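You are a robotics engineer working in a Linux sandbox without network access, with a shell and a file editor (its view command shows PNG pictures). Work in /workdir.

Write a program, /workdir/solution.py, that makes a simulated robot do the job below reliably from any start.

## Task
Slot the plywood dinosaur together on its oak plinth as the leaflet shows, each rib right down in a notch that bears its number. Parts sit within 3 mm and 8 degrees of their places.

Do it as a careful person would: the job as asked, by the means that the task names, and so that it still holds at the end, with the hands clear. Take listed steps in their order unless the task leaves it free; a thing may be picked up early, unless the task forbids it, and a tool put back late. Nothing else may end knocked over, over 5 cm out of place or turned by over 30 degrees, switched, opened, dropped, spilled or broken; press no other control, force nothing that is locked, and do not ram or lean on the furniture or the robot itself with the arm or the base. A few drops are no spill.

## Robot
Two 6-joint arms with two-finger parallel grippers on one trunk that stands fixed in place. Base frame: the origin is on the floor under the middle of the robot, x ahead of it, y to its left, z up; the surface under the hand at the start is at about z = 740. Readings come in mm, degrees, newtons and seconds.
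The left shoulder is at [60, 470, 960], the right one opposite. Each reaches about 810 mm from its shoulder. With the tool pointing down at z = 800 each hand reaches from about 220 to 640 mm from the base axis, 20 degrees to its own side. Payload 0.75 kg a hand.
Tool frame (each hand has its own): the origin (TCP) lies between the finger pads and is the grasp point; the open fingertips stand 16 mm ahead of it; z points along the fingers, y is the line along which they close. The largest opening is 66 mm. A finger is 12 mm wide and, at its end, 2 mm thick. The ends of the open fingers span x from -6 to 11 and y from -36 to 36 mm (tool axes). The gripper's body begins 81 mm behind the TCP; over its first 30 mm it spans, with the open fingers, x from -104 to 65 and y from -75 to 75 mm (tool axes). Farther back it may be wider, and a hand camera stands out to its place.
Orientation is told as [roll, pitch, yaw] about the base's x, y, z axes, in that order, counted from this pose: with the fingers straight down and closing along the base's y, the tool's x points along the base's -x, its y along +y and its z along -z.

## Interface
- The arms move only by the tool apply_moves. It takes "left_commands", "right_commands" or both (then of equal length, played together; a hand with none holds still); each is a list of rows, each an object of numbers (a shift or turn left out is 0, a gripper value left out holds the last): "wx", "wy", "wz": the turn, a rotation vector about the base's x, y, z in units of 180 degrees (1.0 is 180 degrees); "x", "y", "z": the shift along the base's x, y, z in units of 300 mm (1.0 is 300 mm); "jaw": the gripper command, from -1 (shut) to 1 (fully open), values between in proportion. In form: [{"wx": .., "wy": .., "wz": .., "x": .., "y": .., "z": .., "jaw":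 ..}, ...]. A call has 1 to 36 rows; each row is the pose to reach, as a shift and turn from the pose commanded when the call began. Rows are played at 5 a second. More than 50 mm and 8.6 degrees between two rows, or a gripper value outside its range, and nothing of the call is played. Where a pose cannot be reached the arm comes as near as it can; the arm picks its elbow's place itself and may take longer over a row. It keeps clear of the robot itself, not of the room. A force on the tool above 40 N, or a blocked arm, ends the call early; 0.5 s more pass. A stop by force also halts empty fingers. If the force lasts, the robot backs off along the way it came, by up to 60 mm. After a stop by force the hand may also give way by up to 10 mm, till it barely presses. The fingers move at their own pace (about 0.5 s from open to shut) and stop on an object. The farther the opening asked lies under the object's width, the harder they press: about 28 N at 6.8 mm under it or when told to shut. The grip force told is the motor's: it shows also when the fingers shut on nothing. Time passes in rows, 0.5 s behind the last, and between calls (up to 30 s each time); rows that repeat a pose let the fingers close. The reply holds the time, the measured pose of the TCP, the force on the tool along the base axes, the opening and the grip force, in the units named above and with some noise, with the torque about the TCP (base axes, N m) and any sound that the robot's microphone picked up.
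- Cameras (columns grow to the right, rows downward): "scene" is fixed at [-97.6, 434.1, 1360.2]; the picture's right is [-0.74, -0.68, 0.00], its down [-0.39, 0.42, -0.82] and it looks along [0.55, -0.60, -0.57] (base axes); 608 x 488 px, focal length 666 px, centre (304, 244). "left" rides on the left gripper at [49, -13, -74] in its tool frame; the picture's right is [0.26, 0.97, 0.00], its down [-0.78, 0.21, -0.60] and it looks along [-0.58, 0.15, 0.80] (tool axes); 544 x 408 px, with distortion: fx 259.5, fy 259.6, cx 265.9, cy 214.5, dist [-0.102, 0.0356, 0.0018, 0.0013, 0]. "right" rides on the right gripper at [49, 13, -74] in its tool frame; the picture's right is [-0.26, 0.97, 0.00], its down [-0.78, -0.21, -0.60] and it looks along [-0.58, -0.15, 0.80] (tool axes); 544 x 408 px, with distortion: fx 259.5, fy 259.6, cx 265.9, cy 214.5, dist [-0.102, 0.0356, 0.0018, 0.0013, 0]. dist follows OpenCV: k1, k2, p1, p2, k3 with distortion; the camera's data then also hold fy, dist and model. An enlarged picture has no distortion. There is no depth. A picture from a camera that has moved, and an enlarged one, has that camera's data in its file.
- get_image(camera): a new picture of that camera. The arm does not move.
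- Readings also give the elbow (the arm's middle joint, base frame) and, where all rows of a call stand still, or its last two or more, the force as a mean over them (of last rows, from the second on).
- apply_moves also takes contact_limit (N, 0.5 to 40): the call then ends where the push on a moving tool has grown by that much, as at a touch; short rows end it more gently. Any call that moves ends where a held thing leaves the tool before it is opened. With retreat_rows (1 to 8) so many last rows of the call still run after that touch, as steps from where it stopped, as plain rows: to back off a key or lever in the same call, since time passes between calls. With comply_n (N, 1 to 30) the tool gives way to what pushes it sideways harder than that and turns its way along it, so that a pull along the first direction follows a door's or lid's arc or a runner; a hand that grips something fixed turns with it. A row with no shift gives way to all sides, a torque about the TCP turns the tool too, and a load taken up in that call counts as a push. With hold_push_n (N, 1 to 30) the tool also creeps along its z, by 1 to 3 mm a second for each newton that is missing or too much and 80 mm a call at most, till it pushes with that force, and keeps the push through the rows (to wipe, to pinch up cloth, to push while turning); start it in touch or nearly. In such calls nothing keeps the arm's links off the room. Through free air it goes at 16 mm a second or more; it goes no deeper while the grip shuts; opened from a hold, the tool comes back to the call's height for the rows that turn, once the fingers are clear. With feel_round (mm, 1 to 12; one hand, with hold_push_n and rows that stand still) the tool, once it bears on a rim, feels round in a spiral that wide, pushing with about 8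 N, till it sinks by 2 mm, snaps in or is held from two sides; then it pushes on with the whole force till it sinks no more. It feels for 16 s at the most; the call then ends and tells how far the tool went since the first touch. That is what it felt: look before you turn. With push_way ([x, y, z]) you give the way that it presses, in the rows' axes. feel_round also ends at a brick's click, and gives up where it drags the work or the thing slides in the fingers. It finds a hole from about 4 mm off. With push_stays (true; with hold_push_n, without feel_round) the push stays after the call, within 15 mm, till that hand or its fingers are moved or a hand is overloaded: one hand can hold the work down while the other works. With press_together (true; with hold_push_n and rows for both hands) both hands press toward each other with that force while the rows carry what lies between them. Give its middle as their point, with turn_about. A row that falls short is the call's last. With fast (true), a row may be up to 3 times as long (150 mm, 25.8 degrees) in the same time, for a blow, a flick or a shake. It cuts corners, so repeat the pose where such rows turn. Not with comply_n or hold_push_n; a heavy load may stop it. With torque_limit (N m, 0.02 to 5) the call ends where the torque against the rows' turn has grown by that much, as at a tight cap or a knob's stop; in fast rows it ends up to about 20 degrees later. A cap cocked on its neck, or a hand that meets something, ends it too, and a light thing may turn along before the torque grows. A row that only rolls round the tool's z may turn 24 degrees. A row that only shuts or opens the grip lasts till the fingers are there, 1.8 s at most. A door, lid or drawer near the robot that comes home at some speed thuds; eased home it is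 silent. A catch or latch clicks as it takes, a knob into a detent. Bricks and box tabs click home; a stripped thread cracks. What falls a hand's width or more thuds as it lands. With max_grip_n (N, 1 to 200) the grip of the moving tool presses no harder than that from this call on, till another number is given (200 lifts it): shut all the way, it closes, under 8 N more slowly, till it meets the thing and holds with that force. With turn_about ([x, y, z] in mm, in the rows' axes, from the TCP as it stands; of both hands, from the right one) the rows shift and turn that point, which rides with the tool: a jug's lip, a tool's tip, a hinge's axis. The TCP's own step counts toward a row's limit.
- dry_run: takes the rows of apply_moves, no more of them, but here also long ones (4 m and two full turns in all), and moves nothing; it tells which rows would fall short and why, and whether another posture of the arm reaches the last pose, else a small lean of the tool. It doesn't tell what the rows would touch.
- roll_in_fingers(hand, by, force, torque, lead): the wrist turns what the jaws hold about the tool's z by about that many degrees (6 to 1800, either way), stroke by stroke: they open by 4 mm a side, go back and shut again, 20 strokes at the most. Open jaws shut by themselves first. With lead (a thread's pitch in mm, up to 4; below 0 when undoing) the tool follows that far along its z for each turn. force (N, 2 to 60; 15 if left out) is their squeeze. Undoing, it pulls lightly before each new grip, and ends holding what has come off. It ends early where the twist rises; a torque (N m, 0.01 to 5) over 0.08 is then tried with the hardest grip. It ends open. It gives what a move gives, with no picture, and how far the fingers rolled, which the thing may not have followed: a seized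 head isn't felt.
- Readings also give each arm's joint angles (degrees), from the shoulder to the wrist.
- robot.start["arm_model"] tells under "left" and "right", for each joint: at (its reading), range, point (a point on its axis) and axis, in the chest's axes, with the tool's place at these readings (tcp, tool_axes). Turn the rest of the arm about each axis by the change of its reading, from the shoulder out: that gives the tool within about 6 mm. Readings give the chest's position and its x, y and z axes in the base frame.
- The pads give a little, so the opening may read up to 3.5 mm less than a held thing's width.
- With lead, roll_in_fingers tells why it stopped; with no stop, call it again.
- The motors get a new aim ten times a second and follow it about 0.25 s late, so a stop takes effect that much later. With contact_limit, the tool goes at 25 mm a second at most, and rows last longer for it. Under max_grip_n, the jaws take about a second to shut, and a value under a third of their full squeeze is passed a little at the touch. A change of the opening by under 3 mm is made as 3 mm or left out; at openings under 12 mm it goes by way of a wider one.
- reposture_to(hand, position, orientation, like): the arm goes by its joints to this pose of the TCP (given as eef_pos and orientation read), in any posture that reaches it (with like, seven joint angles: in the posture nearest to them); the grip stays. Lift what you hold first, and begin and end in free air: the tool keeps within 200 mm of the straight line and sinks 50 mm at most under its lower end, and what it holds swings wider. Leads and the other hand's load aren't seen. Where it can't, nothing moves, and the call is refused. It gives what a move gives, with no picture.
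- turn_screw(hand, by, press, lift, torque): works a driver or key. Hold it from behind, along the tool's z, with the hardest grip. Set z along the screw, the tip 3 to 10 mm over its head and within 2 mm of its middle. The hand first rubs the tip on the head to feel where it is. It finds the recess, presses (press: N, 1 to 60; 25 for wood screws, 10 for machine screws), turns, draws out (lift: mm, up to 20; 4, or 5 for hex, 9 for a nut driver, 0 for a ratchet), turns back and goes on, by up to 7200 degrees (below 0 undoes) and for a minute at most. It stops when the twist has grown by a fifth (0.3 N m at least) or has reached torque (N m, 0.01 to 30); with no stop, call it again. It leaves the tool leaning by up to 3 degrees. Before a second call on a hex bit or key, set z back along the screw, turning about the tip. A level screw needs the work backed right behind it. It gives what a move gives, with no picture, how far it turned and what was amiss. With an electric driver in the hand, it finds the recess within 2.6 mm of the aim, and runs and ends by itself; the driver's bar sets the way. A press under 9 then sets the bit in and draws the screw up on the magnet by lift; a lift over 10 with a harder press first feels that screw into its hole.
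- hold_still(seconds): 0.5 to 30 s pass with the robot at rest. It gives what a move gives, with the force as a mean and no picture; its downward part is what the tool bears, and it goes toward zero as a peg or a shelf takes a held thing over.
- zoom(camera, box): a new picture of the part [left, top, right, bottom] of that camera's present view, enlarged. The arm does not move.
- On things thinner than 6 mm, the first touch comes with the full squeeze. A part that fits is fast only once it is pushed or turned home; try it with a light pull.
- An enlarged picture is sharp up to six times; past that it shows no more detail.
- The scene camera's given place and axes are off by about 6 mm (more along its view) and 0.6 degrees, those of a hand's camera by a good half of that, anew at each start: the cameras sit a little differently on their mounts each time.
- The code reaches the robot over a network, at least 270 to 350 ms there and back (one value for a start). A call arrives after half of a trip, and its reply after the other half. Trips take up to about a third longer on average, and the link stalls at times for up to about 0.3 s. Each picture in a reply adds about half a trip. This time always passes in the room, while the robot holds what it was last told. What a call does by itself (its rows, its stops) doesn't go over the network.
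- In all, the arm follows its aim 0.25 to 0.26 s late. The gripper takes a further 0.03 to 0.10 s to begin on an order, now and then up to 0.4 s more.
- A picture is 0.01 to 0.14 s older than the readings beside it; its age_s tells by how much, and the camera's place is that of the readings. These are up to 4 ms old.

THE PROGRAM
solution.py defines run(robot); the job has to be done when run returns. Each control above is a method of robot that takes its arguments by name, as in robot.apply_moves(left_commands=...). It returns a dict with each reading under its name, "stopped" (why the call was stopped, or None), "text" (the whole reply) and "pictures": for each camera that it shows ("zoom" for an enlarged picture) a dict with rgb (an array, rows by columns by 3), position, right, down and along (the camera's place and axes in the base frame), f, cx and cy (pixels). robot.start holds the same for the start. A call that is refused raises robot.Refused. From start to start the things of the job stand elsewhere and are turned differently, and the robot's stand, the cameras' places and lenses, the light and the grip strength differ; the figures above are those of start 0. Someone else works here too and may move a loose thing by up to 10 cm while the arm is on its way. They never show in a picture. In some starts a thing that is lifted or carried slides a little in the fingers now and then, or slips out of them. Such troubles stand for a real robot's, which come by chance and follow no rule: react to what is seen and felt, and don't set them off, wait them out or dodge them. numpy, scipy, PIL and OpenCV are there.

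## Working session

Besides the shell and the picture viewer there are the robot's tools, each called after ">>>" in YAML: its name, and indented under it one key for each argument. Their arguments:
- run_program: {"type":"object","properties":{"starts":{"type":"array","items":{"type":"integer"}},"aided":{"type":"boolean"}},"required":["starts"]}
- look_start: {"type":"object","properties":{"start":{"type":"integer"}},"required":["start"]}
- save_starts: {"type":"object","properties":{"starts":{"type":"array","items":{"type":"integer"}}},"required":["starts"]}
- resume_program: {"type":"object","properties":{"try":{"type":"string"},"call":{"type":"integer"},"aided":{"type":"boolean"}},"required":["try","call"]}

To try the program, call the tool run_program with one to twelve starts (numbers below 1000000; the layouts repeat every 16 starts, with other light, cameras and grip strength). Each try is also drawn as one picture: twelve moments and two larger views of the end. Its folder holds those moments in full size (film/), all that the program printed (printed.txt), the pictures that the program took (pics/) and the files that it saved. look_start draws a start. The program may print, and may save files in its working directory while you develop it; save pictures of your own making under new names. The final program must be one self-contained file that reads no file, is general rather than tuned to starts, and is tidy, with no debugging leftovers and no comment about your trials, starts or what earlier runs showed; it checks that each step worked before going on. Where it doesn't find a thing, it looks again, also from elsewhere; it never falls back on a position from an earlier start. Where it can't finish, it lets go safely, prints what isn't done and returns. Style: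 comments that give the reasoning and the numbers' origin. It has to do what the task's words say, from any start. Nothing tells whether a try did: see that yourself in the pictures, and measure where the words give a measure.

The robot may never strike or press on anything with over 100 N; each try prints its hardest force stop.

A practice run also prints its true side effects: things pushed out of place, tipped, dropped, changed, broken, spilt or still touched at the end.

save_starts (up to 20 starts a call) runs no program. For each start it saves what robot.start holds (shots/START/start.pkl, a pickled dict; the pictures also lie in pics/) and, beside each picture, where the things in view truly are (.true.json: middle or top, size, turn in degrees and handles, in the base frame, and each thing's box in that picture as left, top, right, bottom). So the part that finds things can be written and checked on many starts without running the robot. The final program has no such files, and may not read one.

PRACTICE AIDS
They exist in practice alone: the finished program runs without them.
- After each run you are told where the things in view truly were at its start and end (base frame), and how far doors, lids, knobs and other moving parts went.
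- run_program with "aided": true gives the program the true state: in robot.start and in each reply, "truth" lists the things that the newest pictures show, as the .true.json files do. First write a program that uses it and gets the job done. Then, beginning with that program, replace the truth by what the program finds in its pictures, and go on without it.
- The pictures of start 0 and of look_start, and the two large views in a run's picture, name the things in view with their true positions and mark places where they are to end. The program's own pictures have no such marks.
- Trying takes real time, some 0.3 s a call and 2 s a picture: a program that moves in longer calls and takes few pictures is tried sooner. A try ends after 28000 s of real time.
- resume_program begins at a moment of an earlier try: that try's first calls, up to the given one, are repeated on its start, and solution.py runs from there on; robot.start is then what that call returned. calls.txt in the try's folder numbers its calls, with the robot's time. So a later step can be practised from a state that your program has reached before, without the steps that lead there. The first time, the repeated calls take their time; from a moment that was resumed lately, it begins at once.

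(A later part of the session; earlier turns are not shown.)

```bash
cd /workdir; cat src/00_head.py src/10_solids.py src/20_kit.py
```

```text
"""Slots the plywood dinosaur together on its oak plinth, in the leaflet's order.

Lengths are in mm and poses are 4 x 4 matrices.
"""
import collections
import copy
import functools
import itertools

import cv2
import numpy as np
from scipy.ndimage import gaussian_filter
from scipy.optimize import least_squares, linear_sum_assignment
from scipy.spatial import ConvexHull
from scipy.spatial.transform import Rotation


class Trouble(Exception):
    """A step did not work; the text says what was seen or felt."""


# ---------------------------------------------------------------- poses

def twist(six):
    """The pose made of a shift and a rotation vector."""
    pose = np.eye(4)
    pose[:3, :3] = cv2.Rodrigues(np.array(six[3:], float))[0]
    pose[:3, 3] = six[:3]
    return pose


def untwist(pose):
    return np.r_[pose[:3, 3], Rotation.from_matrix(pose[:3, :3]).as_rotvec()]


def shift(x=0.0, y=0.0, z=0.0):
    return twist([x, y, z, 0, 0, 0])


def turn(x=0.0, y=0.0, z=0.0):
    """A turn about the origin, as a rotation vector in degrees."""
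    return twist(np.radians([0, 0, 0, x, y, z]))


def frame(origin, axes):
    """The pose with the given origin and (rounded) x, y and z axes."""
    u, _, v = np.linalg.svd(np.array(axes, float).T)
    pose = shift(*origin)
    pose[:3, :3] = u @ v
    return pose


def inverse(pose):
    back = np.eye(4)
    back[:3, :3] = pose[:3, :3].T
    back[:3, 3] = -pose[:3, 3] @ pose[:3, :3]
    return back


def place(pose, points):
    return np.asarray(points, float) @ pose[:3, :3].T + pose[:3, 3]


def step_to(goal, pose):
    """The shift and turn, along the outer axes, that take pose to goal."""
    return np.r_[goal[:3, 3] - pose[:3, 3], untwist(goal @ inverse(pose))[3:]]


def stepped(pose, six):
    return shift(*(pose[:3, 3] + six[:3])) @ twist(np.r_[0, 0, 0, six[3:]]) @ shift(*-pose[:3, 3]) @ pose


def apart(one, other):
    """How far two poses differ: mm and degrees."""
    six = step_to(one, other)
    return np.linalg.norm(six[:3]), np.degrees(np.linalg.norm(six[3:]))


def line(start, end, mm, degrees):
    """Poses from start (left out) to end, at most so many mm and degrees apart."""
    count = int(np.ceil(max(np.max(np.divide(apart(start, end), (mm, degrees))), 1)))
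    six = step_to(end, start)
    return [stepped(start, six * (k + 1) / count) for k in range(count)]


def passing(corners):
    """Poses along straight lines through the corners, close enough to show up what is in the way."""
    return [pose for start, end in zip(corners, corners[1:]) for pose in line(start, end, 40, 20)]


def heading(pose):
    """The direction of a pose's x axis over the table, in degrees."""
    return np.degrees(np.arctan2(pose[1, 0], pose[0, 0]))


def leeway(mm, degrees, pivot=np.eye(4)):
    """How a body may be off: standard deviations along and about the axes of a pivot in it,
    as a matrix that turns unit errors into twists of the body."""
    axes = pivot[:3, :3]
    carry = np.block([[axes, np.cross(pivot[:3, 3], axes.T).T], [np.zeros((3, 3)), axes]])
    return carry * np.r_[np.broadcast_to(mm, 3), np.radians(np.broadcast_to(degrees, 3))]


# ---------------------------------------------------------------- solids and bodies

BACKDROP, FACE, CUT, STAINED, HOLE, OAK, OAK_SIDE, RIM, BLACK = range(9)
# How the materials look beside the grey table, measured in hand camera pictures as logarithms:
# brightness, red over green, green over blue. Differences of these ignore light and colour cast.
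LOOKS = np.array([[0, 0, 0], [-.2, .17, .36], [.15, .16, .34], [-.7, .18, .15], [-1.2, .18, .2],
                  [-.2, .28, .34], [-.8, .27, .32], [-.3, .16, .32], [-1.2, 0, 0]])


def dotted(segments, pitch):
    """Points along straight edges, and the edges' directions there."""
    points, tangents = [], []
    for start, end in segments:
        length = np.linalg.norm(end - start)
        count = max(1, round(length / pitch))
        points += [start + (end - start) * (k + .5) / count for k in range(count)]
        tangents += [(end - start) / length] * count
    return np.array(points), np.array(tangents)


class Board:
    """A board cut to an outline. It stands in the x-z plane, or lies flat with its top at z = 0."""

    def __init__(self, outline, thickness, flat=False, holes=(), face=FACE, side=CUT, pitch=2.0):
        self.axes = np.eye(3) if flat else np.array([[1., 0, 0], [0, 0, -1], [0, 1, 0]])
        low, high = (-thickness, 0) if flat else (-thickness / 2, thickness / 2)
        self.outline, self.face, self.side = np.array(outline, float), face, side
        self.sides = np.roll(self.outline, -1, 0) - self.outline
        self.holes = np.array(holes, float).reshape(-1, 2, 2)
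        self.box = np.array([[*self.outline.min(0), low], [*self.outline.max(0), high]])
        rings = [np.c_[self.outline, np.full(len(self.outline), level)] for level in (low, high)]
        rings += [np.array([(a, b, high), (c, b, high), (c, d, high), (a, d, high)])
                  for (a, b), (c, d) in self.holes]
        rings = [ring @ self.axes.T for ring in rings]
        self.corners = np.vstack(rings[:2])
        segments = [pair for ring in rings for pair in zip(ring, np.roll(ring, -1, 0))]
        self.points, self.tangents = dotted(segments + list(zip(*rings[:2])), pitch)
        self.skin = np.vstack([self.corners, self.points])

    def outside(self, points):
        """About how far points lie outside (below zero: inside)."""
        points = points @ self.axes
        beyond = np.maximum(self.box[0] - points, points - self.box[1])
        far = beyond.max(1)
        near = np.flatnonzero(far < 15)
        away = points[near, None, :2] - self.outline
        share = np.clip((away * self.sides).sum(2) / (self.sides ** 2).sum(1), 0, 1)
        rim = np.linalg.norm(away - share[..., None] * self.sides, axis=2).min(1)
        # A point is within the outline if an odd number of sides pass on its right.
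        share = away[..., 1] / (self.sides[:, 1] + 1e-12)
        inside = ((share >= 0) & (share < 1) & (away[..., 0] < share * self.sides[:, 0])).sum(1) % 2 == 1
        far[near] = np.maximum(np.where(inside, -rim, rim), beyond[near, 2])
        return far

    def cast(self, origin, rays):
        """Where rays from the origin first hit: depth (in ray lengths), facet and material."""
        depth, facet, material = np.full(len(rays), np.inf), *np.zeros((2, len(rays)), int)
        origin, rays = origin @ self.axes, rays @ self.axes + 1e-12
        slabs = (self.box[:, None] - origin) / rays
        enter, leave = np.maximum(slabs.min(0), 0), slabs.max(0)
        near = np.flatnonzero(enter.max(1) < leave.min(1))
        rays, enter, leave = rays[near], enter[near, 2:], leave[near, 2:]
        away = self.outline - origin[:2]
        slant = rays[:, :1] * self.sides[:, 1] - rays[:, 1:2] * self.sides[:, 0] + 1e-12
        reach = (away[:, 0] * self.sides[:, 1] - away[:, 1] * self.sides[:, 0]) / slant
        share = (away[:, 0] * rays[:, 1:2] - away[:, 1] * rays[:, :1]) / slant
        crossed = (share >= 0) & (share < 1)
        # An odd number of crossings before the ray enters the board's plane: it lands on the face.
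        on_face = (crossed & (reach < enter)).sum(1) % 2 == 1
        reach = np.where(crossed & (reach >= enter) & (reach < leave), reach, np.inf)
        spot = (origin[:2] + enter * rays[:, :2])[:, None]
        in_hole = ((spot > self.holes[:, 0]) & (spot < self.holes[:, 1])).all(2).any(1)
        depth[near] = np.where(on_face, enter[:, 0], reach.min(1))
        facet[near] = np.where(on_face, -1, reach.argmin(1))
        material[near] = np.where(on_face, np.where(in_hole, HOLE, self.face), self.side)
        return depth, facet, material


class Lump:
    """A convex piece of a black gripper. Only the edges listed are known well enough to be fitted."""

    def __init__(self, corners, edges=()):
        self.corners = np.array(corners, float)
        self.planes = np.unique(ConvexHull(self.corners).equations.round(6), axis=0)
        self.points, self.tangents = (dotted(self.corners[list(edges)], 1.0) if edges
                                      else np.zeros((2, 0, 3)))
        self.skin = np.vstack([self.corners, dotted(itertools.combinations(self.corners, 2), 15)[0]])

    def outside(self, points):
        """About how far points lie outside (below zero: inside)."""
        return (points @ self.planes[:, :3].T + self.planes[:, 3]).max(-1)

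    def cast(self, origin, rays):
        slant = rays @ self.planes[:, :3].T + 1e-12
        reach = -(self.planes[:, :3] @ origin + self.planes[:, 3]) / slant
        enter = np.where(slant < 0, reach, -np.inf).max(1)
        leave = np.where(slant > 0, reach, np.inf).min(1)
        depth = np.where((enter < leave) & (enter > 0), enter, np.inf)
        return depth, np.zeros(len(rays), int), np.full(len(rays), BLACK)


class Body:
    """A solid (or a bare frame) with its pose in its parent; without a parent, in the room."""

    def __init__(self, solid=None, local=np.eye(4), parent=None, name=""):
        self.solid, self.local, self.parent, self.name = solid, local, parent, name

    @property
    def pose(self):
        return self.local if self.parent is None else self.parent.pose @ self.local

    def rides_on(self, other):
        return self is other or (self.parent is not None and self.parent.rides_on(other))

    def hang_on(self, parent):
        """Changes the parent without moving."""
        self.local = self.pose if parent is None else inverse(parent.pose) @ self.pose
        self.parent = parent


def corners_of(bodies):
    return np.vstack([place(body.pose, body.solid.corners) for body in bodies])


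def clearance(bodies, others):
    """About how far some bodies stay from others (below zero: they collide)."""
    if not others:
        return np.inf
    points = np.vstack([place(body.pose, body.solid.skin) for body in others])
    return min(body.solid.outside(place(inverse(body.pose), points)).min() for body in bodies)


# ---------------------------------------------------------------- the kit, as measured in close-ups

PLY = 6.0            # thickness of every part
SLOT = 3.3           # half the width of every slot and notch
LEG_PITCH = 66.0     # mortises, and the notches under the backbone, from the middle
SUNK = 12.0          # depth of the racks' slots and of the mortises
FLIP = turn(z=180)   # all parts but the backbone look the same when turned round
RACK_SLOTS = np.arange(-120, 121, 30)
SLOTS = [shift(x, 0, -SUNK) @ turn(z=90) for x in RACK_SLOTS]   # how the parts stand in a rack
# The backbone's notches from head to tail, for ribs 1 to 7, ribs 7 to 1 and the two spikes.
NOTCHES = np.r_[np.arange(-143, 144, 22), 169, 195]
RISE = [29, 34, 41, 49.4, 57.4, 63.75, 67.1]
FLOORS = np.r_[RISE, RISE[::-1], 23.8, 21.4]
TOOTH = 11.0         # height of the teeth over the notches' floors


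def mirrored(half):
    return [*half, *[(-x, z) for x, z in half[::-1] if x > 0]]


def oblong(x, y):
    return [(-x, -y), (x, -y), (x, y), (-x, y)]


def rib_outline(size):
    width, slot, crest = 16 + 5 * size, 18 + 6 * size, 23 + 3 * size
    neck, plate = slot + 14, 9.5 + size / 2
    return mirrored([(0, neck + crest), (plate, neck + .66 * crest), (plate, neck + .36 * crest), (7, neck),
                     (.55 * width, neck - 4), (.9 * width, 19 + 5 * size), (width, 9 + 3 * size),
                     (.62 * width + 7.1, 0), (.62 * width - 1.4, 0), (.65 * width - 1.5, 2 + 3 * size),
                     (.43 * width, 5 + 5 * size), (5.4, slot - 13), (SLOT, slot - 10), (SLOT, slot)])


def backbone_outline():
    def notch(at, floor, fore, aft, way):
        return [(at - 6, fore), (at - SLOT, fore - 3 * way), (at - SLOT, floor),
                (at + SLOT, floor), (at + SLOT, aft - 3 * way), (at + 6, aft)]

    def back(at):
        return np.interp(at, np.r_[-166, NOTCHES, 212], np.r_[34.5, FLOORS + TOOTH, 30])

    points = [(-217.5, 21), (-200.8, 34.5), (-182.8, 39), (-166.3, 34.5)]
    for at, floor in zip(NOTCHES, FLOORS):
        points += notch(at, floor, back(at - 6), back(at + 6), 1)
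    points += [(212, 30), (236, 37.5), (216, 15.3), (192, 7), (169, 8.7), (143, 11.3), (121, 14), (99, 17)]
    belly = [(77, 20.5), *notch(LEG_PITCH, 34, 23.3, 21.7, -1)[::-1], (55, 24.5), (33, 28.2), (11, 30)]
    points += mirrored(belly) + [(-99, 17), (-121, 14), (-143, 11.3), (-166.8, 8.3)]
    return points + [(-178.8, 2.5), (-208.8, .5), (-211.5, 7), (-195.5, 11.3), (-215.5, 12.3)]


SHAPES = {f"rib {size}": Board(rib_outline(size), PLY) for size in range(1, 8)}
SHAPES["leg frame"] = Board(mirrored([(SLOT, 88), (SLOT, 97), (5.8, 100), (20, 100), (34, 86), (40, 58), (38, 12),
                                      (37, 0), (21, 0), (20, 12), (22, 48), (14, 66), (0, 70)]), PLY)
SHAPES["spike"] = Board(mirrored([(8, 38), (27.7, 62), (15, 22), (15, 0), (5.4, 0), (5.4, 9), (SLOT, 12), (SLOT, 22)]),
                        PLY)
BACKBONE = Board(backbone_outline(), PLY)
PLINTH = Board(mirrored([(148, -60), (160, -48), (160, 48), (148, 60)]), 22, True,
               [((x - 3.5, y - 9.5), (x + 3.5, y + 9.5)) for x, y in oblong(LEG_PITCH, 29)], OAK, OAK_SIDE, 3)
RACK = Board(oblong(140, 55), 18, True, [((x - 3.4, -46), (x + 3.4, 46)) for x in RACK_SLOTS], STAINED, RIM, 3)
STAND = Board(oblong(85, 25), 6, True, (), STAINED, RIM, 3)
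UPRIGHT = Board([(-24, 0), (24, 0), (16, 45), (-16, 45)], PLY, face=STAINED)

# The gripper in its tool frame. A finger is given for y > 0, with its pad at y = 0.
TIP = 16.0
PAD = shift(3.6, 0, TIP)   # midway between the fingers' ends


def sections(*levels):
    """The corners of oblong cross sections, each given as z, its range of x and its range of y."""
    return [(x, y, z) for z, across, thick in levels for y in thick for x in across]


FINGER = [Lump(sections((TIP, (-1.36, 8.65), (0, 1.56)), (-14, (-11.8, 14.6), (2.85, 15.1))),
               [(0, 1), (2, 3), (0, 2), (1, 3), (0, 4), (1, 5), (2, 6), (3, 7)]),
          Lump(sections((-14, (-11.8, 14.6), (2.85, 15.1)), (-33, (-20, 18.5), (4.5, 23.5)))),
          Lump(sections((-33, (-20, 18.5), (4.5, 23.5)), (-50, (-29, 27), (6.5, 26)), (-75, (-22, 18), (7, 26))))]
GRIPPER = [Lump(sections((near, across, (-half, half)), (far, across, (-half, half))))
           for near, far, across, half in ((-75, -102, (-26, 18), 75),      # rail
                                           (-75, -96, (18, 65), 25),        # camera
                                           (-95, -142, (-120, -26), 25),    # housing opposite the camera
                                           (-102, -230, (-42, 25), 38))]    # wrist
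LIMB = Lump(sections((0, (-40, 40), (-40, 40)), (300, (-40, 40), (-40, 40))))   # forearm or upper arm, along z
```

```bash
cd /workdir; cat src/30_vision.py
```

```text
# ---------------------------------------------------------------- seeing

def channels(rgb):
    """Brightness, red over green and green over blue, as logarithms (the 6 calms dark pixels)."""
    return np.log(rgb + 6) @ np.float32([[1 / 3, 1, 0], [1 / 3, -1, 1], [1 / 3, 0, -1]])


def sample(image, pixels):
    return cv2.remap(image, pixels.astype(np.float32), None, cv2.INTER_LINEAR, borderMode=cv2.BORDER_REPLICATE)


class View:
    """An undistorted picture, the camera that took it and the grippers as they stood then."""

    def __init__(self, picture, camera, grippers):
        self.rgb = np.float32(picture["rgb"])
        self.focus, self.centre = picture["f"], np.array([picture["cx"], picture["cy"]]) - .5
        self.camera, self.grippers = camera, grippers

    def pixels(self, points):
        return points[..., :2] / np.maximum(points[..., 2:], 1) * self.focus + self.centre

    def rays(self, pixels):
        return np.c_[(pixels - self.centre) / self.focus, np.ones(len(pixels))]

    def within(self, pixels):
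        return ((pixels > 3) & (pixels < np.array(self.rgb.shape[1::-1]) - 4)).all(-1)

    def cast(self, bodies, rays):
        """Depth, body, facet and material of what each ray meets first."""
        found = [np.full(len(rays), np.inf), *np.zeros((3, len(rays)), int)]
        for number, body in enumerate([*bodies, *self.grippers]):
            eye = inverse(body.pose) @ self.camera.pose
            depth, facet, material = body.solid.cast(eye[:3, 3], rays @ eye[:3, :3].T)
            nearer = depth < found[0]
            found = [np.where(nearer, new, old) for new, old in zip((depth, number + 1, facet, material), found)]
        return found


class Edges:
    """Points on the edges of some bodies that a view should show, with the materials on both sides."""

    def __init__(self, view, scene, bodies, room=2.0):
        poses = [inverse(view.camera.pose) @ body.pose for body in bodies]
        self.view, self.bodies = view, bodies
        self.owner = np.concatenate([np.full(len(body.solid.points), k) for k, body in enumerate(bodies)])
        self.points = np.vstack([place(pose, body.solid.points) for pose, body in zip(poses, bodies)])
        self.along = np.vstack([body.solid.tangents @ pose[:3, :3].T for pose, body in zip(poses, bodies)])
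        self.pixels = view.pixels(self.points)
        self.keep((self.points[:, 2] > 20) & view.within(self.pixels))
        self.keep(view.cast(scene, self.points)[0] > 1 - .15 / self.points[:, 2])
        self.along = view.pixels(self.points + .1 * self.along) - self.pixels
        length = np.linalg.norm(self.along, axis=1) + 1e-9
        self.along /= length[:, None]
        self.across = self.along[:, ::-1] * (1, -1)
        beside = np.vstack([self.pixels + self.across * offset for offset in (-room, -.05, .05, room)])
        _, body, facet, material = (found.reshape(4, -1) for found in view.cast(scene, view.rays(beside)))
        self.sides = material[1:3].T
        # An edge between two pieces of plywood shows only by its shading, so it is a weak witness.
        self.clear = (material[1] != material[2]) & ~np.isin(self.sides, (FACE, CUT)).all(1)
        self.keep((material[0] == material[1]) & (material[2] == material[3])
                  & (self.clear | (body[1] != body[2]) | (facet[1] != facet[2]))
                  & (self.sides != BLACK).any(1) & (length * self.points[:, 2] / view.focus > .025))

    def keep(self, chosen):
        for name, value in vars(self).items():
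            if isinstance(value, np.ndarray):
                setattr(self, name, value[chosen])

    def slopes(self, free):
        """Pixels by which each edge moves across itself per unit error of the free bodies."""
        x, y, z = self.points.T
        pull = np.c_[self.across, -(self.across[:, 0] * x + self.across[:, 1] * y) / z]
        pull *= (self.view.focus / z)[:, None]
        blocks = []
        for body, spread in free.items():
            pose = inverse(self.view.camera.pose) @ body.pose
            local = pull @ pose[:3, :3]
            carried = np.array([owner.rides_on(body) for owner in self.bodies], int)[self.owner]
            sign = carried - self.view.camera.rides_on(body)
            blocks.append(np.c_[local, np.cross(place(inverse(pose), self.points), local)] @ spread * sign[:, None])
        return np.hstack(blocks)

    def profile(self, reach, pitch):
        """How much each place across each edge looks like that edge (0 to 1), and its steepness there."""
        pad = round(2.5 / pitch)
        offsets = np.arange(-reach / pitch - pad, reach / pitch + pad + 1) * pitch
        spots = self.pixels[:, None] + self.across[:, None] * offsets[:, None]
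        rgb = sum(sample(self.view.rgb, spots + self.along[:, None] * side) for side in (-1.2, 0, 1.2)) / 3

        def at(*steps):
            return sum(rgb[:, pad + k:len(offsets) - pad + k] for k in steps) / len(steps)

        jump = channels(at(pad, pad - 1)) - channels(at(-pad, 1 - pad))
        wanted = (LOOKS[self.sides[:, 1]] - LOOKS[self.sides[:, 0]])[:, None]
        # Brightness changes with shading, most of all on upright parts and behind them. Deep shade
        # takes on the colour of the wood around, glare greys the stain, and blur takes up to half the colour.
        light = np.where(np.isin(self.sides, (BACKDROP, FACE, CUT)).any(1), .5, .35)[:, None]
        tint = np.select([self.sides == dark for dark in (BLACK, HOLE, STAINED)], [.15, .09, .07], .04).max(1)[:, None]
        miss, colour = jump[..., 1:] - .85 * wanted[..., 1:], .25 * wanted[..., 1:]
        doubt = tint ** 2 + (.08 * jump[..., 0] * (self.sides != BACKDROP).all(1)[:, None]) ** 2
        misfit = (miss ** 2).sum(2) - (miss * colour).sum(2) ** 2 / (doubt + (colour ** 2).sum(2))
        misfit = misfit / doubt + ((jump[..., 0] - wanted[..., 0]) / light) ** 2
        # A clear edge must also show a good part of its contrast, the right way round.
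        keen = wanted / np.dstack(np.broadcast_arrays(light ** 2, doubt, doubt))
        contrast = (jump * keen).sum(2) / ((wanted * keen).sum(2) + 1e-9)
        contrast = np.where(self.clear[:, None], np.clip(2.5 * contrast - .25, 0, 1), 1)
        one = round(1 / pitch)
        slope = (at(one) - at(-one)) / (rgb.mean(1, keepdims=True) + 6)
        steep = np.sqrt(slope.mean(2) ** 2 + 6 * slope.var(2))
        likeness = np.exp(-misfit / 4) * contrast * steep ** 2 / (steep ** 2 + .1 ** 2)
        return likeness * self.view.within(spots[:, pad:len(offsets) - pad]), steep

    def matches(self, reach):
        """The three likeliest places of each edge within reach: offsets in pixels, and scores."""
        likeness, steep = self.profile(reach + .5, .5)
        before, here, after = steep[:, :-2], steep[:, 1:-1], steep[:, 2:]
        score = np.where((here > before) & (here >= after), likeness[:, 1:-1], 0)
        bend = np.minimum(before - 2 * here + after, -1e-6)
        offset = np.arange(-reach, reach + .1, .5) + np.clip(.25 * (before - after) / bend, -.5, .5)
        best = np.argsort(-score, 1)[:, :3]
        return np.take_along_axis(offset, best, 1), np.take_along_axis(score, best, 1)

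    def found(self):
        """Which edges show in place: within a pixel or, in close-ups, 0.5 mm, the thickness of the outer ply."""
        offsets, scores = self.matches(4)
        allowed = np.maximum(1.25, .5 * self.view.focus / self.points[:, 2:])
        return ((np.abs(offsets) <= allowed) & (scores > .15)).any(1)


def visible_edges(views, scene, bodies, room=2.0):
    return [edges for edges in (Edges(view, scene, bodies, room) for view in views) if len(edges.owner)]


def support(views, scene, bodies):
    """Of the clear edge points that the views should show: the share that is found, and their number."""
    found = [hit for edges in visible_edges(views, scene, bodies) for hit in edges.found()[edges.clear]]
    return sum(found) / max(len(found), 1), len(found)


def certainty(views, scene, bodies):
    """The support, marked down where it rests on few points."""
    share, count = support(views, scene, bodies)
    return share * count / (count + 40)


def agreement(view, scene, bodies, root):
    """The mean of the support of all edges, and of those that would show a shift of the root along its
    weakest axis: a long thing that is pushed along itself keeps most of its edges, but not those.
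    To keep a handful of points from deciding, 30 more of them are counted as found."""
    edges = Edges(view, scene, bodies)
    if not edges.clear.any():
        return 0
    weights = (edges.slopes({root: leeway(1, 0)})[:, :3] * edges.points[:, 2:] / view.focus)[edges.clear] ** 2
    found = edges.found()[edges.clear]
    return (found.mean() + ((found @ weights + 30) / (weights.sum(0) + 30)).min()) / 2


def nudge(free, errors):
    for (body, spread), part in zip(free.items(), errors.reshape(len(free), -1)):
        body.local = body.local @ twist(spread @ part)


def rough_errors(views, scene, bodies, free):
    """Searches the whole leeway for the errors that put most clear edges on likely places."""
    reach, slopes, tables = 70, [], []
    for edges in visible_edges(views, scene, bodies, room=3.0):
        edges.keep(np.flatnonzero(edges.clear)[::1 + edges.clear.sum() // 300])
        if len(edges.owner):
            slopes.append(edges.slopes(free))
            tables.append(np.float32(edges.profile(reach, 1)[0]))
    if not slopes:
        return np.zeros(6 * len(free))
    slopes, table = np.vstack(slopes), np.vstack(tables)
    chance = np.random.default_rng(0)
    trials = chance.normal(size=(6000, slopes.shape[1]))
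    # The best trials breed, in ever narrower steps and with ever less allowance in pixels.
    for allowance, scatter in ((4, .3), (3, .2), (2, .12), (1, .07), (1, .04), (1, 0)):
        eased = cv2.GaussianBlur(cv2.dilate(table, np.ones((1, 2 * allowance + 1))), (0, 1), allowance)
        columns = np.clip(np.rint(trials @ slopes.T).astype(int) + reach, 0, 2 * reach)
        merit = eased[np.arange(len(table)), columns].mean(1) - .003 * (trials ** 2).sum(1)
        trials = np.repeat(trials[np.argsort(-merit)[:30]], 70, 0)
        trials[1:] += chance.normal(size=trials[1:].shape) * scatter
    return trials[0]


def fit(views, scene, bodies, free, search=False):
    """Moves the free bodies (a dict of their leeways) till the edges of bodies lie on those in the views.
    Returns the information gained, in the leeways' units."""
    total = np.zeros(6 * len(free))
    gained = np.zeros((len(total), len(total)))
    if search:
        total = rough_errors(views, scene, bodies, free)
        nudge(free, total)
    for reach in (8, 4, 3):
        seen = visible_edges(views, scene, bodies)
        if not seen:
            break
        slopes = np.vstack([edges.slopes(free) for edges in seen])
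        offsets, scores = (np.vstack(part) for part in zip(*(edges.matches(reach) for edges in seen)))
        scores *= np.where(np.concatenate([edges.clear for edges in seen]), 1, .3 * (reach < 8))[:, None]
        errors = np.zeros(len(total))
        # Each point leans to the match nearest to the present guess; far matches fade out step by step.
        for width in np.geomspace(.6 * reach, max(.5, reach / 6), 8):
            lean = scores * np.exp(-.5 * ((offsets - (slopes @ errors)[:, None]) / width) ** 2)
            trust = lean.sum(1) + 1e-9
            weight = .3 * scores[:, 0] * trust / (trust + .1)
            gained = slopes.T @ (slopes * weight[:, None])
            wish = slopes.T @ (weight * (lean * offsets).sum(1) / trust)
            errors = np.linalg.solve(gained + np.eye(len(total)), wish - total)
        nudge(free, errors)
        total = total + errors
    return gained


def wood_map(view, materials):
    """Per pixel, how much it looks like one of the materials."""
    looks = channels(cv2.GaussianBlur(view.rgb, (0, 0), 1.2))
    # Wood is yellower than all else, so the least yellow third of the lit pixels shows the cast of grey.
    lit = looks[looks[..., 0] > np.percentile(looks[..., 0], 40)]
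    looks -= np.median(lit[lit[:, 2] <= np.percentile(lit[:, 2], 33)], 0)
    misfit = (((looks[..., None, :] - LOOKS) / (.4, .05, .08)) ** 2).sum(-1)
    odds = np.exp(-misfit / 2) + 1e-4 * (np.arange(len(LOOKS)) == BACKDROP)
    odds[..., [HOLE, OAK_SIDE, RIM]] = 0
    return np.float32(odds[..., list(materials)].sum(-1) / odds.sum(-1))


def likely_places(view, bodies, materials, headings, around):
    """Poses on the table, within 300 mm of a point, where a patch of the materials has the plan of
    the bodies: the best, and up to two that are nearly as good. The first body carries the others."""
    cell, start = 3.0, bodies[0].pose
    height = start[2, 3]
    x, y = np.meshgrid(*(middle + np.arange(-450, 450, cell) for middle in around[:2]))
    points = place(inverse(view.camera.pose), np.dstack([x, y, np.full_like(x, height)]))
    pixels = view.pixels(points)
    shown = view.within(pixels) & (points[..., 2] > 50)
    shown[shown] = view.cast([], points[shown])[0] > 1
    wood = sample(wood_map(view, materials), pixels)
    found = []
    for angle in headings:
        plan = np.zeros((181, 181), np.uint8)
        for body in bodies:
            corners = place(turn(z=angle) @ inverse(start) @ body.pose, body.solid.corners)
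            for ring in np.split(np.int32(np.rint(corners[:, :2] / cell)) + 90, 2):
                cv2.fillPoly(plan, [ring], 1)
        rim = np.float32(cv2.dilate(plan, np.ones((13, 13))) - cv2.dilate(plan, np.ones((3, 3))))
        merit = (cv2.filter2D((wood - .2) * shown, -1, np.float32(plan / plan.sum()), borderType=0)
                 - cv2.filter2D(wood * shown, -1, rim / rim.sum(), borderType=0))
        merit[np.hypot(x - around[0], y - around[1]) > 300] = -1
        for _ in range(3):
            top = np.unravel_index(merit.argmax(), merit.shape)
            found.append((merit[top], shift(x[top], y[top], height) @ turn(z=angle)))
            merit[np.hypot(x - x[top], y - y[top]) < 60] = -1
    found.sort(key=lambda entry: -entry[0])
    best = []
    for merit, pose in found:
        if merit > max(.15, .8 * found[0][0]) and all(max(apart(pose, other)) > 30 for other in best):
            best.append(pose)
    return best[:3]


def stray_plywood(views, scene, points):
    """How far the views speak for plywood at a grid of points. A view that shows plywood where the
    scene has none counts for it, one that shows something else counts against it."""
    total = 0
    for view in views:
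        wood = wood_map(view, (FACE, CUT))
        rays = view.rays(np.indices(wood.shape)[::-1].reshape(2, -1).T)
        depth, _, _, material = (found.reshape(wood.shape) for found in view.cast(scene, rays))
        known = cv2.dilate(np.float32(np.isin(material, (FACE, CUT))), np.ones((5, 5)))
        local = place(inverse(view.camera.pose), points.reshape(len(points), -1, 3))
        pixels = view.pixels(local)
        shown = view.within(pixels) & (local[..., 2] < sample(np.float32(np.minimum(depth, 1e4)), pixels))
        total = total + shown * sample(wood * (1 - .8 * known) - (1 - wood), pixels)
    return total.reshape(points.shape[:-1]) / len(views)


def likely_poses(views, scene, solid, spot):
    """The five poses in which a board, lying anyhow over a spot of the table, best covers stray plywood."""
    cell, wide = 3.0, 150 + solid.box[1, 0]
    low = spot + (-wide, -wide, -cell / 2)
    grid = low + cell * np.moveaxis(np.indices(np.int32(np.array([2 * wide, 2 * wide, 200]) / cell)), 0, -1)
    stray = stray_plywood(views, scene, grid)
    stray[[0, -1]] = stray[:, [0, -1]] = stray[..., [0, -1]] = -1
    chance, middle = np.random.default_rng(0), solid.corners.mean(0)
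    points = chance.uniform(*solid.box[..., :2], (2000, 2)) @ [[1, 0, 0], [0, 0, 1]]
    points = points[solid.outside(points) < -1][:150] - middle
    # Each trial starts with one of its points on a likely spot; every other one lies flat.
    count, odds = 20000, np.maximum(gaussian_filter(stray, 1), 1e-3).ravel() ** 4
    turns = Rotation.random(count, chance).as_matrix()
    turns[::2] = Rotation.from_euler("xz", chance.uniform((90, 0), (90, 360), (count // 2, 2)), True).as_matrix()
    middles = (chance.choice(grid.reshape(-1, 3), count, p=odds / odds.sum())
               - np.einsum("nij,nj->ni", turns, chance.choice(points, count)))

    def merits(field, middles, turns):
        cells = np.int32(np.rint((middles[:, None] + points @ turns.swapaxes(1, 2) - low) / cell))
        return field.take(np.ravel_multi_index(cells.T, field.shape, mode="clip")).mean(0)

    # The better trials each climb on their own, in ever smaller steps and in an ever sharper field.
    for count, blur, mm in ((600, 1, 4), (200, .7, 2.5), (60, .5, 1.5)):
        field = gaussian_filter(stray, blur)
        best = np.argsort(-merits(field, middles, turns))[:count]
        middles, turns = middles[best], turns[best]
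        for _ in range(150):
            steps = chance.normal(size=(count, 6)) * chance.uniform(0, mm, (count, 1))
            moved = middles + steps[:, :3], turns @ Rotation.from_rotvec(steps[:, 3:] / solid.box[1].max() * 2).as_matrix()
            better = merits(field, *moved) > merits(field, middles, turns)
            middles[better], turns[better] = moved[0][better], moved[1][better]
    poses = []
    for best in np.argsort(-merits(field, middles, turns)):
        pose = frame(middles[best], turns[best].T) @ shift(*-middle)
        if all(max(apart(pose @ flip, other)) > 10 for other in poses for flip in (np.eye(4), FLIP)):
            poses.append(pose)
    return poses[:5]
```

```bash
cd /workdir; cat src/40_arm.py
```

```text
# ---------------------------------------------------------------- the arms

DOWN = turn(y=180)   # fingers straight down, closing along y, the camera on the side of -x
JOINTS = [0, 1, 3, 4, 5, 6]   # the third of the seven readings is a dummy
HAND = 216.0         # from the wrist's centre to the fingertips
# Upper arm and forearm add up to 606 mm. This much leaves the elbow bent by 22 degrees; nearer to
# straight, making up for sag and friction would ask for poses out of reach.
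REACH = 595.0
UPPER_ARM, FOREARM = 306.0, 300.0
CRANK = np.radians(11.2)   # by this the upper arm stands ahead of the shoulder's reading


class Stopped(Trouble):
    """An arm has met with too much force, or could not go on."""


class Lost(Trouble):
    """A part has fallen; it is booked where it was last."""

    def __init__(self, part, text):
        super().__init__(text)
        self.part = part
        part.hang_on(None)


def pointing(yaw=0.0, lean=0.0):
    """The tool turned about the vertical, with its wrist leaning to the camera's side."""
    return turn(z=yaw) @ turn(y=-lean) @ DOWN


def leaned(pose, way, allowed):
    """The tool's pose, leaned about the fingertips till it points within an angle of a direction."""
    tip, axis = place(pose, (0, 0, TIP)), np.cross(pose[:3, 2], way)
    sine = np.linalg.norm(axis) + 1e-9
    excess = np.arctan2(sine, pose[:3, 2] @ way) - allowed
    return pose if excess < 0 else shift(*tip) @ twist([0, 0, 0, *axis * excess / sine]) @ shift(*-tip) @ pose


def drawn_in(pose, centre, radius):
    """The tool's pose, leaned till the wrist is within a sphere."""
    way = place(pose, (0, 0, TIP)) - centre
    far = np.linalg.norm(way)
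    return leaned(pose, way, np.arccos(np.clip((far ** 2 + HAND ** 2 - radius ** 2) / (2 * far * HAND), -1, 1)))


def direction(bearing, pitch):
    return np.array([np.sin(pitch) * np.cos(bearing), np.sin(pitch) * np.sin(bearing), np.cos(pitch)])


def wrist_of(pose):
    return place(pose, (0, 0, TIP - HAND))


def gripper_bodies(hand, gap):
    fingers = [Body(lump, shift(y=way * gap / 2) @ np.diag([1, way, 1, 1]), hand)
               for lump in FINGER for way in (1, -1)]
    return fingers + [Body(lump, np.eye(4), hand) for lump in GRIPPER]


def gripper_at(pose, gap):
    return gripper_bodies(Body(None, pose), gap)


def camera_pose(picture):
    return frame(picture["position"], [picture[axis] for axis in ("right", "down", "along")])


class Arm:
    """An arm that is told and tells true poses: it makes up for the errors of its readings and for friction."""

    def __init__(self, robot, side):
        self.robot, self.side, self.partner = robot, side, None
        self.way = 1 if side == "left" else -1
        start = robot.start
        model, chest = start["arm_model"][side], frame(start["chest position"], start["chest axes"])
        self.zero, self.limits = np.radians(model["at"])[JOINTS], np.radians(model["range"])[JOINTS]
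        self.pivots = place(chest, np.array(model["point"])[JOINTS])
        self.axes = np.array(model["axis"])[JOINTS] @ chest[:3, :3].T
        self.axes /= np.linalg.norm(self.axes, axis=1, keepdims=True)
        self.tool = chest @ frame(model["tcp"], model["tool_axes"])
        # The readings' errors: zeros of the joints, a twist of the base, a twist of the tool.
        self.errors = np.zeros(18)
        # Friction stops each joint short of its aim by its play, on the side toward which it was last
        # dragged. The sag is what the tool misses beyond that.
        self.play, self.dragged, self.sag = np.zeros((3, 6))
        self.lens = start["pictures"][side]
        self.held, self.shut, self.mount = None, False, np.eye(4)
        self.read(start)
        self.aim = self.reading
        self.mount = self.told_mount = inverse(self.reading) @ camera_pose(self.lens)
        self.rebuild()

    def chain(self, angles):
        """The tool's pose as it would be read at these joint angles, and its Jacobian."""
        pose, pivots, axes = np.eye(4), [], []
        for pivot, axis, angle in zip(self.pivots, self.axes, angles - self.zero):
            pivots.append(place(pose, pivot))
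            axes.append(pose[:3, :3] @ axis)
            joint = twist([0, 0, 0, *axis * angle])
            joint[:3, 3] = pivot - joint[:3, :3] @ pivot
            pose = pose @ joint
        pose = pose @ self.tool
        return pose, np.hstack([np.cross(axes, pose[:3, 3] - pivots), axes]).T

    def unchain(self, pose, angles):
        """The joint angles near the given ones at which pose would be read, or None."""
        scale = np.repeat([1, 200], 3)   # a turn counts as the way of the wrist, 200 mm behind the TCP
        for _ in range(40):
            reached, slopes = self.chain(angles)
            miss, slopes = step_to(pose, reached) * scale, slopes * scale[:, None]
            if np.abs(miss).max() < .01:
                return angles
            change = np.linalg.solve(slopes.T @ slopes + 4 * np.eye(6), slopes.T @ miss)
            angles = angles + change / max(1, np.abs(change).max() / .3)
        return None

    def true_pose(self, angles):
        return twist(self.errors[6:12]) @ self.chain(angles + self.errors[:6])[0] @ twist(self.errors[12:])

    def posture(self, pose):
        """The bearing of the wrist from the shoulder, and how far upper arm and forearm are bent from
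        upright. They are nearly alike in length, so each leaves the line to the wrist by the same angle."""
        way = wrist_of(pose) - self.pivots[1]
        bend = np.arccos(min(np.linalg.norm(way) / (UPPER_ARM + FOREARM), 1))
        pitch = np.arctan2(np.hypot(*way[:2]), way[2])
        return np.arctan2(way[1], way[0]), pitch - bend, pitch + bend

    def eased(self, pose):
        """The pose, leaned by as little as brings it within reach, with the shoulder 2 degrees
        and the wrist 5 degrees short of their limits."""
        base, limits = twist(self.errors[6:12]), self.limits[:, 1] + self.errors[:6]
        lowest = limits[1] + CRANK - np.radians(2)
        pose = drawn_in(inverse(base) @ pose, self.pivots[1], REACH)
        for _ in range(3):
            bearing, upper, fore = self.posture(pose)
            if upper > lowest:
                pose = drawn_in(pose, self.pivots[1] + UPPER_ARM * direction(bearing, lowest), FOREARM)
            pose = leaned(pose, direction(bearing, fore), limits[4] - np.radians(5))
        return base @ pose

    def angles_for(self, pose):
        """Joint readings for a true pose (eased), with the elbow up and the wrist bent downward; or None."""
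        bare = inverse(twist(self.errors[6:12])) @ self.eased(pose) @ inverse(twist(self.errors[12:]))
        (bearing, upper, fore), sense = self.posture(bare), np.sign(self.axes[0, 2])
        angles = np.r_[sense * bearing, upper - CRANK, fore - upper + CRANK, 0, 0, 0]
        wrist = (inverse(self.chain(angles)[0]) @ bare)[:3, :3]
        angles[3:] = (sense * np.arctan2(wrist[1, 2], wrist[0, 2]), np.arctan2(np.hypot(*wrist[:2, 2]), wrist[2, 2]),
                      sense * np.arctan2(wrist[2, 1], -wrist[2, 0]))
        angles = self.unchain(bare, angles)
        if angles is None:
            return None
        angles = angles - self.errors[:6]
        return angles if ((angles > self.limits[:, 0] + .02) & (angles < self.limits[:, 1] - .02)).all() else None

    def reaches(self, pose, ease=.01):
        """Whether the arm gets there, eased by so many degrees at most. It does not count if small moves
        would swing a joint round: with the wrist bent by under 15 degrees, or within 140 mm of the base's axis."""
        if apart(self.eased(pose), pose)[1] > ease or np.linalg.norm((wrist_of(pose) - self.pivots[0])[:2]) < 140:
            return False
        angles = self.angles_for(pose)
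        return angles is not None and angles[4] > np.radians(15)

    def works_at(self, pose, ease=.01):
        """Whether the arm gets there, and from there straight up to 1050 mm, which clears the model."""
        return self.reaches(pose, ease) and self.reaches(shift(z=max(1050 - pose[2, 3], 0)) @ pose, ease + 30)

    def limb_at(self, pose, gap):
        """The gripper at a pose (eased), then the forearm and the upper arm."""
        pose = self.eased(pose)
        bearing, upper, fore = self.posture(pose)
        elbow = shift(*self.pivots[1] + UPPER_ARM * direction(bearing, upper)) @ turn(z=np.degrees(bearing))
        return gripper_at(pose, gap) + [Body(LIMB, elbow @ turn(y=pitch)) for pitch in np.degrees([fore, upper + np.pi])]

    def read(self, reply):
        reading = shift(*reply[f"{self.side}_eef_pos"])
        reading[:3, :3] = Rotation.from_euler("xyz", reply[f"{self.side}_orientation"], True).as_matrix()
        self.angles = np.radians(reply[f"{self.side}_joint angles"])[JOINTS]
        self.gap = reply[f"{self.side}_finger_gap"]
        self.note(reading @ DOWN)

    def note(self, reading):
        """Takes in the tool's pose, which is read more finely than the joints are."""
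        fine = self.unchain(reading, self.angles)
        self.reading, self.angles = reading, self.angles if fine is None else fine
        self.rebuild()

    def rebuild(self):
        """Sets up the gripper's bodies anew, so that earlier views keep theirs."""
        self.hand = Body(None, self.true_pose(self.angles))
        self.camera = Body(None, self.mount, self.hand)
        self.bodies = gripper_bodies(self.hand, self.gap)
        if self.held:
            self.held.parent = self.hand

    @property
    def pose(self):
        return self.hand.pose

    @property
    def tip(self):
        return place(self.pose, (0, 0, TIP))

    def bearing(self, point):
        """The direction from the shoulder to a point, in degrees."""
        x, y = np.subtract(point[:2], self.pivots[0, :2])
        return np.degrees(np.arctan2(y, x))

    def plan(self, goals, pace):
        """Joint angles along straight lines through the goals."""
        path, at = [], self.pose
        for goal in goals:
            for pose in line(at, goal, pace, 7):
                angles = self.angles_for(pose)
                if angles is None:
                    raise Trouble(f"the {self.side} arm cannot reach {pose[:3, 3].round()}")
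                path.append(angles)
            at = goal
        return path

    def flows(self, goals):
        """Whether the arm gets through the goals with no joint turning by over 25 degrees in a row."""
        try:
            return np.abs(np.diff([self.angles, *self.plan(goals, 40)], axis=0)).max() < np.radians(25)
        except Trouble:
            return False

    def send(self, aims, gap=None, **options):
        """Plays poses, given as the robot reads them, as rows."""
        poses = [pose for start, end in zip([self.aim, *aims], aims) for pose in line(start, end, 48, 8.4)]
        for first in range(0, len(poses), 36):
            rows = []
            for pose in poses[first:first + 36]:
                six = step_to(pose, self.aim) / np.repeat([300, np.pi], 3)
                rows.append(dict(zip(("x", "y", "z", "wx", "wy", "wz"), map(float, six))))
                if gap is not None:
                    rows[-1]["jaw"], self.shut = gap / 33 - 1, gap == 0
            reply = self.robot.apply_moves(**{f"{self.side}_commands": rows}, **options)
            self.aim = pose
            self.read(reply)
            self.partner.read(reply)
            # A call that is stopped or falls short leaves the robot's own aim where the arm is.
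            stop = reply["stopped"] or next((text for name, text in reply.items() if "out of reach" in name), None)
            if stop:
                self.aim, self.dragged, self.sag = self.reading, np.zeros(6), np.zeros(6)
            if self.held and self.gap < PLY / 2:
                part, self.held = self.held, None
                raise Lost(part, f"the {part.name} has slipped from the {self.side} hand")
            if stop:
                raise Stopped(f"the {self.side} arm was stopped: {stop}")

    def led(self, angles):
        """The aim that leaves the joints at these angles, but for the sag. The shoulder's
        friction grows with its load, and so with how far out the wrist is."""
        load = np.ones(6)
        load[1] = np.linalg.norm((wrist_of(self.chain(angles)[0]) - self.pivots[0])[:2]) / 500
        return angles + self.play * load * self.dragged

    def follow(self, path, gap=None):
        """Goes through joint angles. The aim of each joint leads by its play,
        so that joints which turn back start with the others."""
        aims = []
        for last, angles in zip([self.angles, *path], path):
            self.dragged = np.clip(self.dragged + (angles - last) / np.radians(.06), -1, 1)
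            for point in ([angles] if aims else [last, angles]):
                aims.append(stepped(self.chain(self.led(point))[0], self.sag))
        self.send(aims, gap)

    def move(self, *goals, pace=40, gap=None, touching=False):
        """Goes through true poses, pace mm a row, and eases off at the end so as not to overshoot.
        Unless something may be touched, what is left of the way corrects the sag."""
        *path, last, end = self.angles, *self.plan(goals, pace)
        self.follow([*path, last][1:] + [last + share * (end - last) for share in (.6, .9, 1)], gap)
        if not touching:
            self.expect(goals[-1])
            self.sag = step_to(self.aim, self.chain(self.led(self.angles))[0])

    def expect(self, goal):
        """Sag and friction leave the tool about a centimetre off; 30 mm or 10 degrees mean it is held up."""
        if np.any(np.greater(apart(self.eased(goal), self.pose), (30, 10))):
            raise Stopped(f"the {self.side} arm is held up on its way to {goal[:3, 3].round()}")

    def settle(self, goal, way, point, within):
        """Runs in along a short way till a point, given in the tool's frame, stops within so many mm
        of that line. Friction leaves a joint anywhere in its play unless it always comes from the same
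        side, so every joint takes a run-up; then runs differ by only 0.7 mm, and each corrects the next."""
        end, start = (self.plan([pose], np.inf)[-1] for pose in (goal, shift(*np.negative(way)) @ goal))
        run = np.copysign(np.maximum(np.abs(end - start), np.radians([.25, .6, .8, .4, .6, .4])), end - start)
        misses = []
        for gain in [.8] + [.5] * 9:
            self.follow([end - share * run for share in (1, 1, .75, .5, .25, 0, 0)])
            self.expect(goal)
            miss = place(self.eased(goal), point) - place(self.pose, point)
            print(" %.1f" % np.linalg.norm(miss), end="")  #DEV
            if np.linalg.norm(np.cross(miss, way)) < within * np.linalg.norm(way) and np.linalg.norm(miss) < 2:
                return
            self.sag += gain * step_to(self.chain(end)[0], self.reading)
            misses.append(np.linalg.norm(miss))
            if len(misses) > 2 and min(misses[-3:]) > 5:
                raise Stopped(f"something is in the {self.side} hand's way")

    def step(self, way):
        """Shifts the aim, 6 mm a row at most. While the arm goes on in the same direction, friction
        stays as it is and the tool follows within 0.5 mm, unless it meets something."""
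        aims = line(self.aim, shift(*way) @ self.aim, 6, 1)
        self.send(aims + aims[-1:])

    def find_play(self):
        """Turns all joints forth and back in free air, and sees how far they lag."""
        start, lags = self.angles, []
        for way in (-1, 1, -1):
            angles = start + way * np.radians([1, 2.5, -2.5, 1.5, 1.5, 1.5])
            self.send(line(self.aim, self.chain(angles)[0], 5, 2))
            lags.append(angles - self.angles)
        self.play, self.dragged = np.ones(6), np.ones(6)
        self.play = np.abs(lags[2] - lags[1]) / 2 / (self.led(start) - start)
        # Part of the lag fades at rest, most of all in the light joints. And too little lead
        # only leaves a joint short, while too much makes it turn back once more.
        self.play *= (.7, .9, .45, .6, .3, .5)
        self.dragged = np.sign(angles - start)
        self.sag = step_to(self.aim, self.chain(self.led(self.angles))[0])

    def grip(self, gap, force=200):
        """Sets the opening and the most that the fingers may press; the arm holds still meanwhile.
        The jolt of the pads on a part that cannot give way may stop the first call."""
        try:
            self.send([self.aim] * 3, gap, max_grip_n=force)
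        except Stopped:
            self.send([self.aim] * 3, gap, max_grip_n=force)

    def box_around(self, points):
        """The part of the camera's picture that shows the points, in the picture's own shape."""
        lens, size = self.lens, np.array(self.lens["rgb"].shape[1::-1], float)
        local = place(inverse(self.camera.pose), points)
        flat = np.clip(local[:, :2] / np.maximum(local[:, 2:], 20), -1.3, 1.3)
        square = (flat ** 2).sum(1, keepdims=True)
        bent = flat * (1 + lens["dist"][0] * square + lens["dist"][1] * square ** 2)
        pixels = np.clip(bent * lens["f"] + (lens["cx"], lens["cy"]), 0, size)
        span = size * np.clip((np.ptp(pixels, axis=0) / size).max() + .08, 1 / 6, 1)
        corner = np.clip((pixels.min(0) + pixels.max(0) - span) / 2, 0, size - span)
        return [*corner, *(corner + span)]

    def looking_at(self, point, height, yaw, lean):
        """The tool's pose, at a height, that has a point amid the picture's half that the fingers leave free."""
        pose = shift(z=height) @ pointing(yaw, lean)
        camera = pose @ self.mount
        sight = camera[:3, :3] @ (0, -.36, .93)
        seen = camera[:3, 3] + sight * (point[2] - camera[2, 3]) / sight[2]
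        return shift(*(point - seen)) @ pose
```

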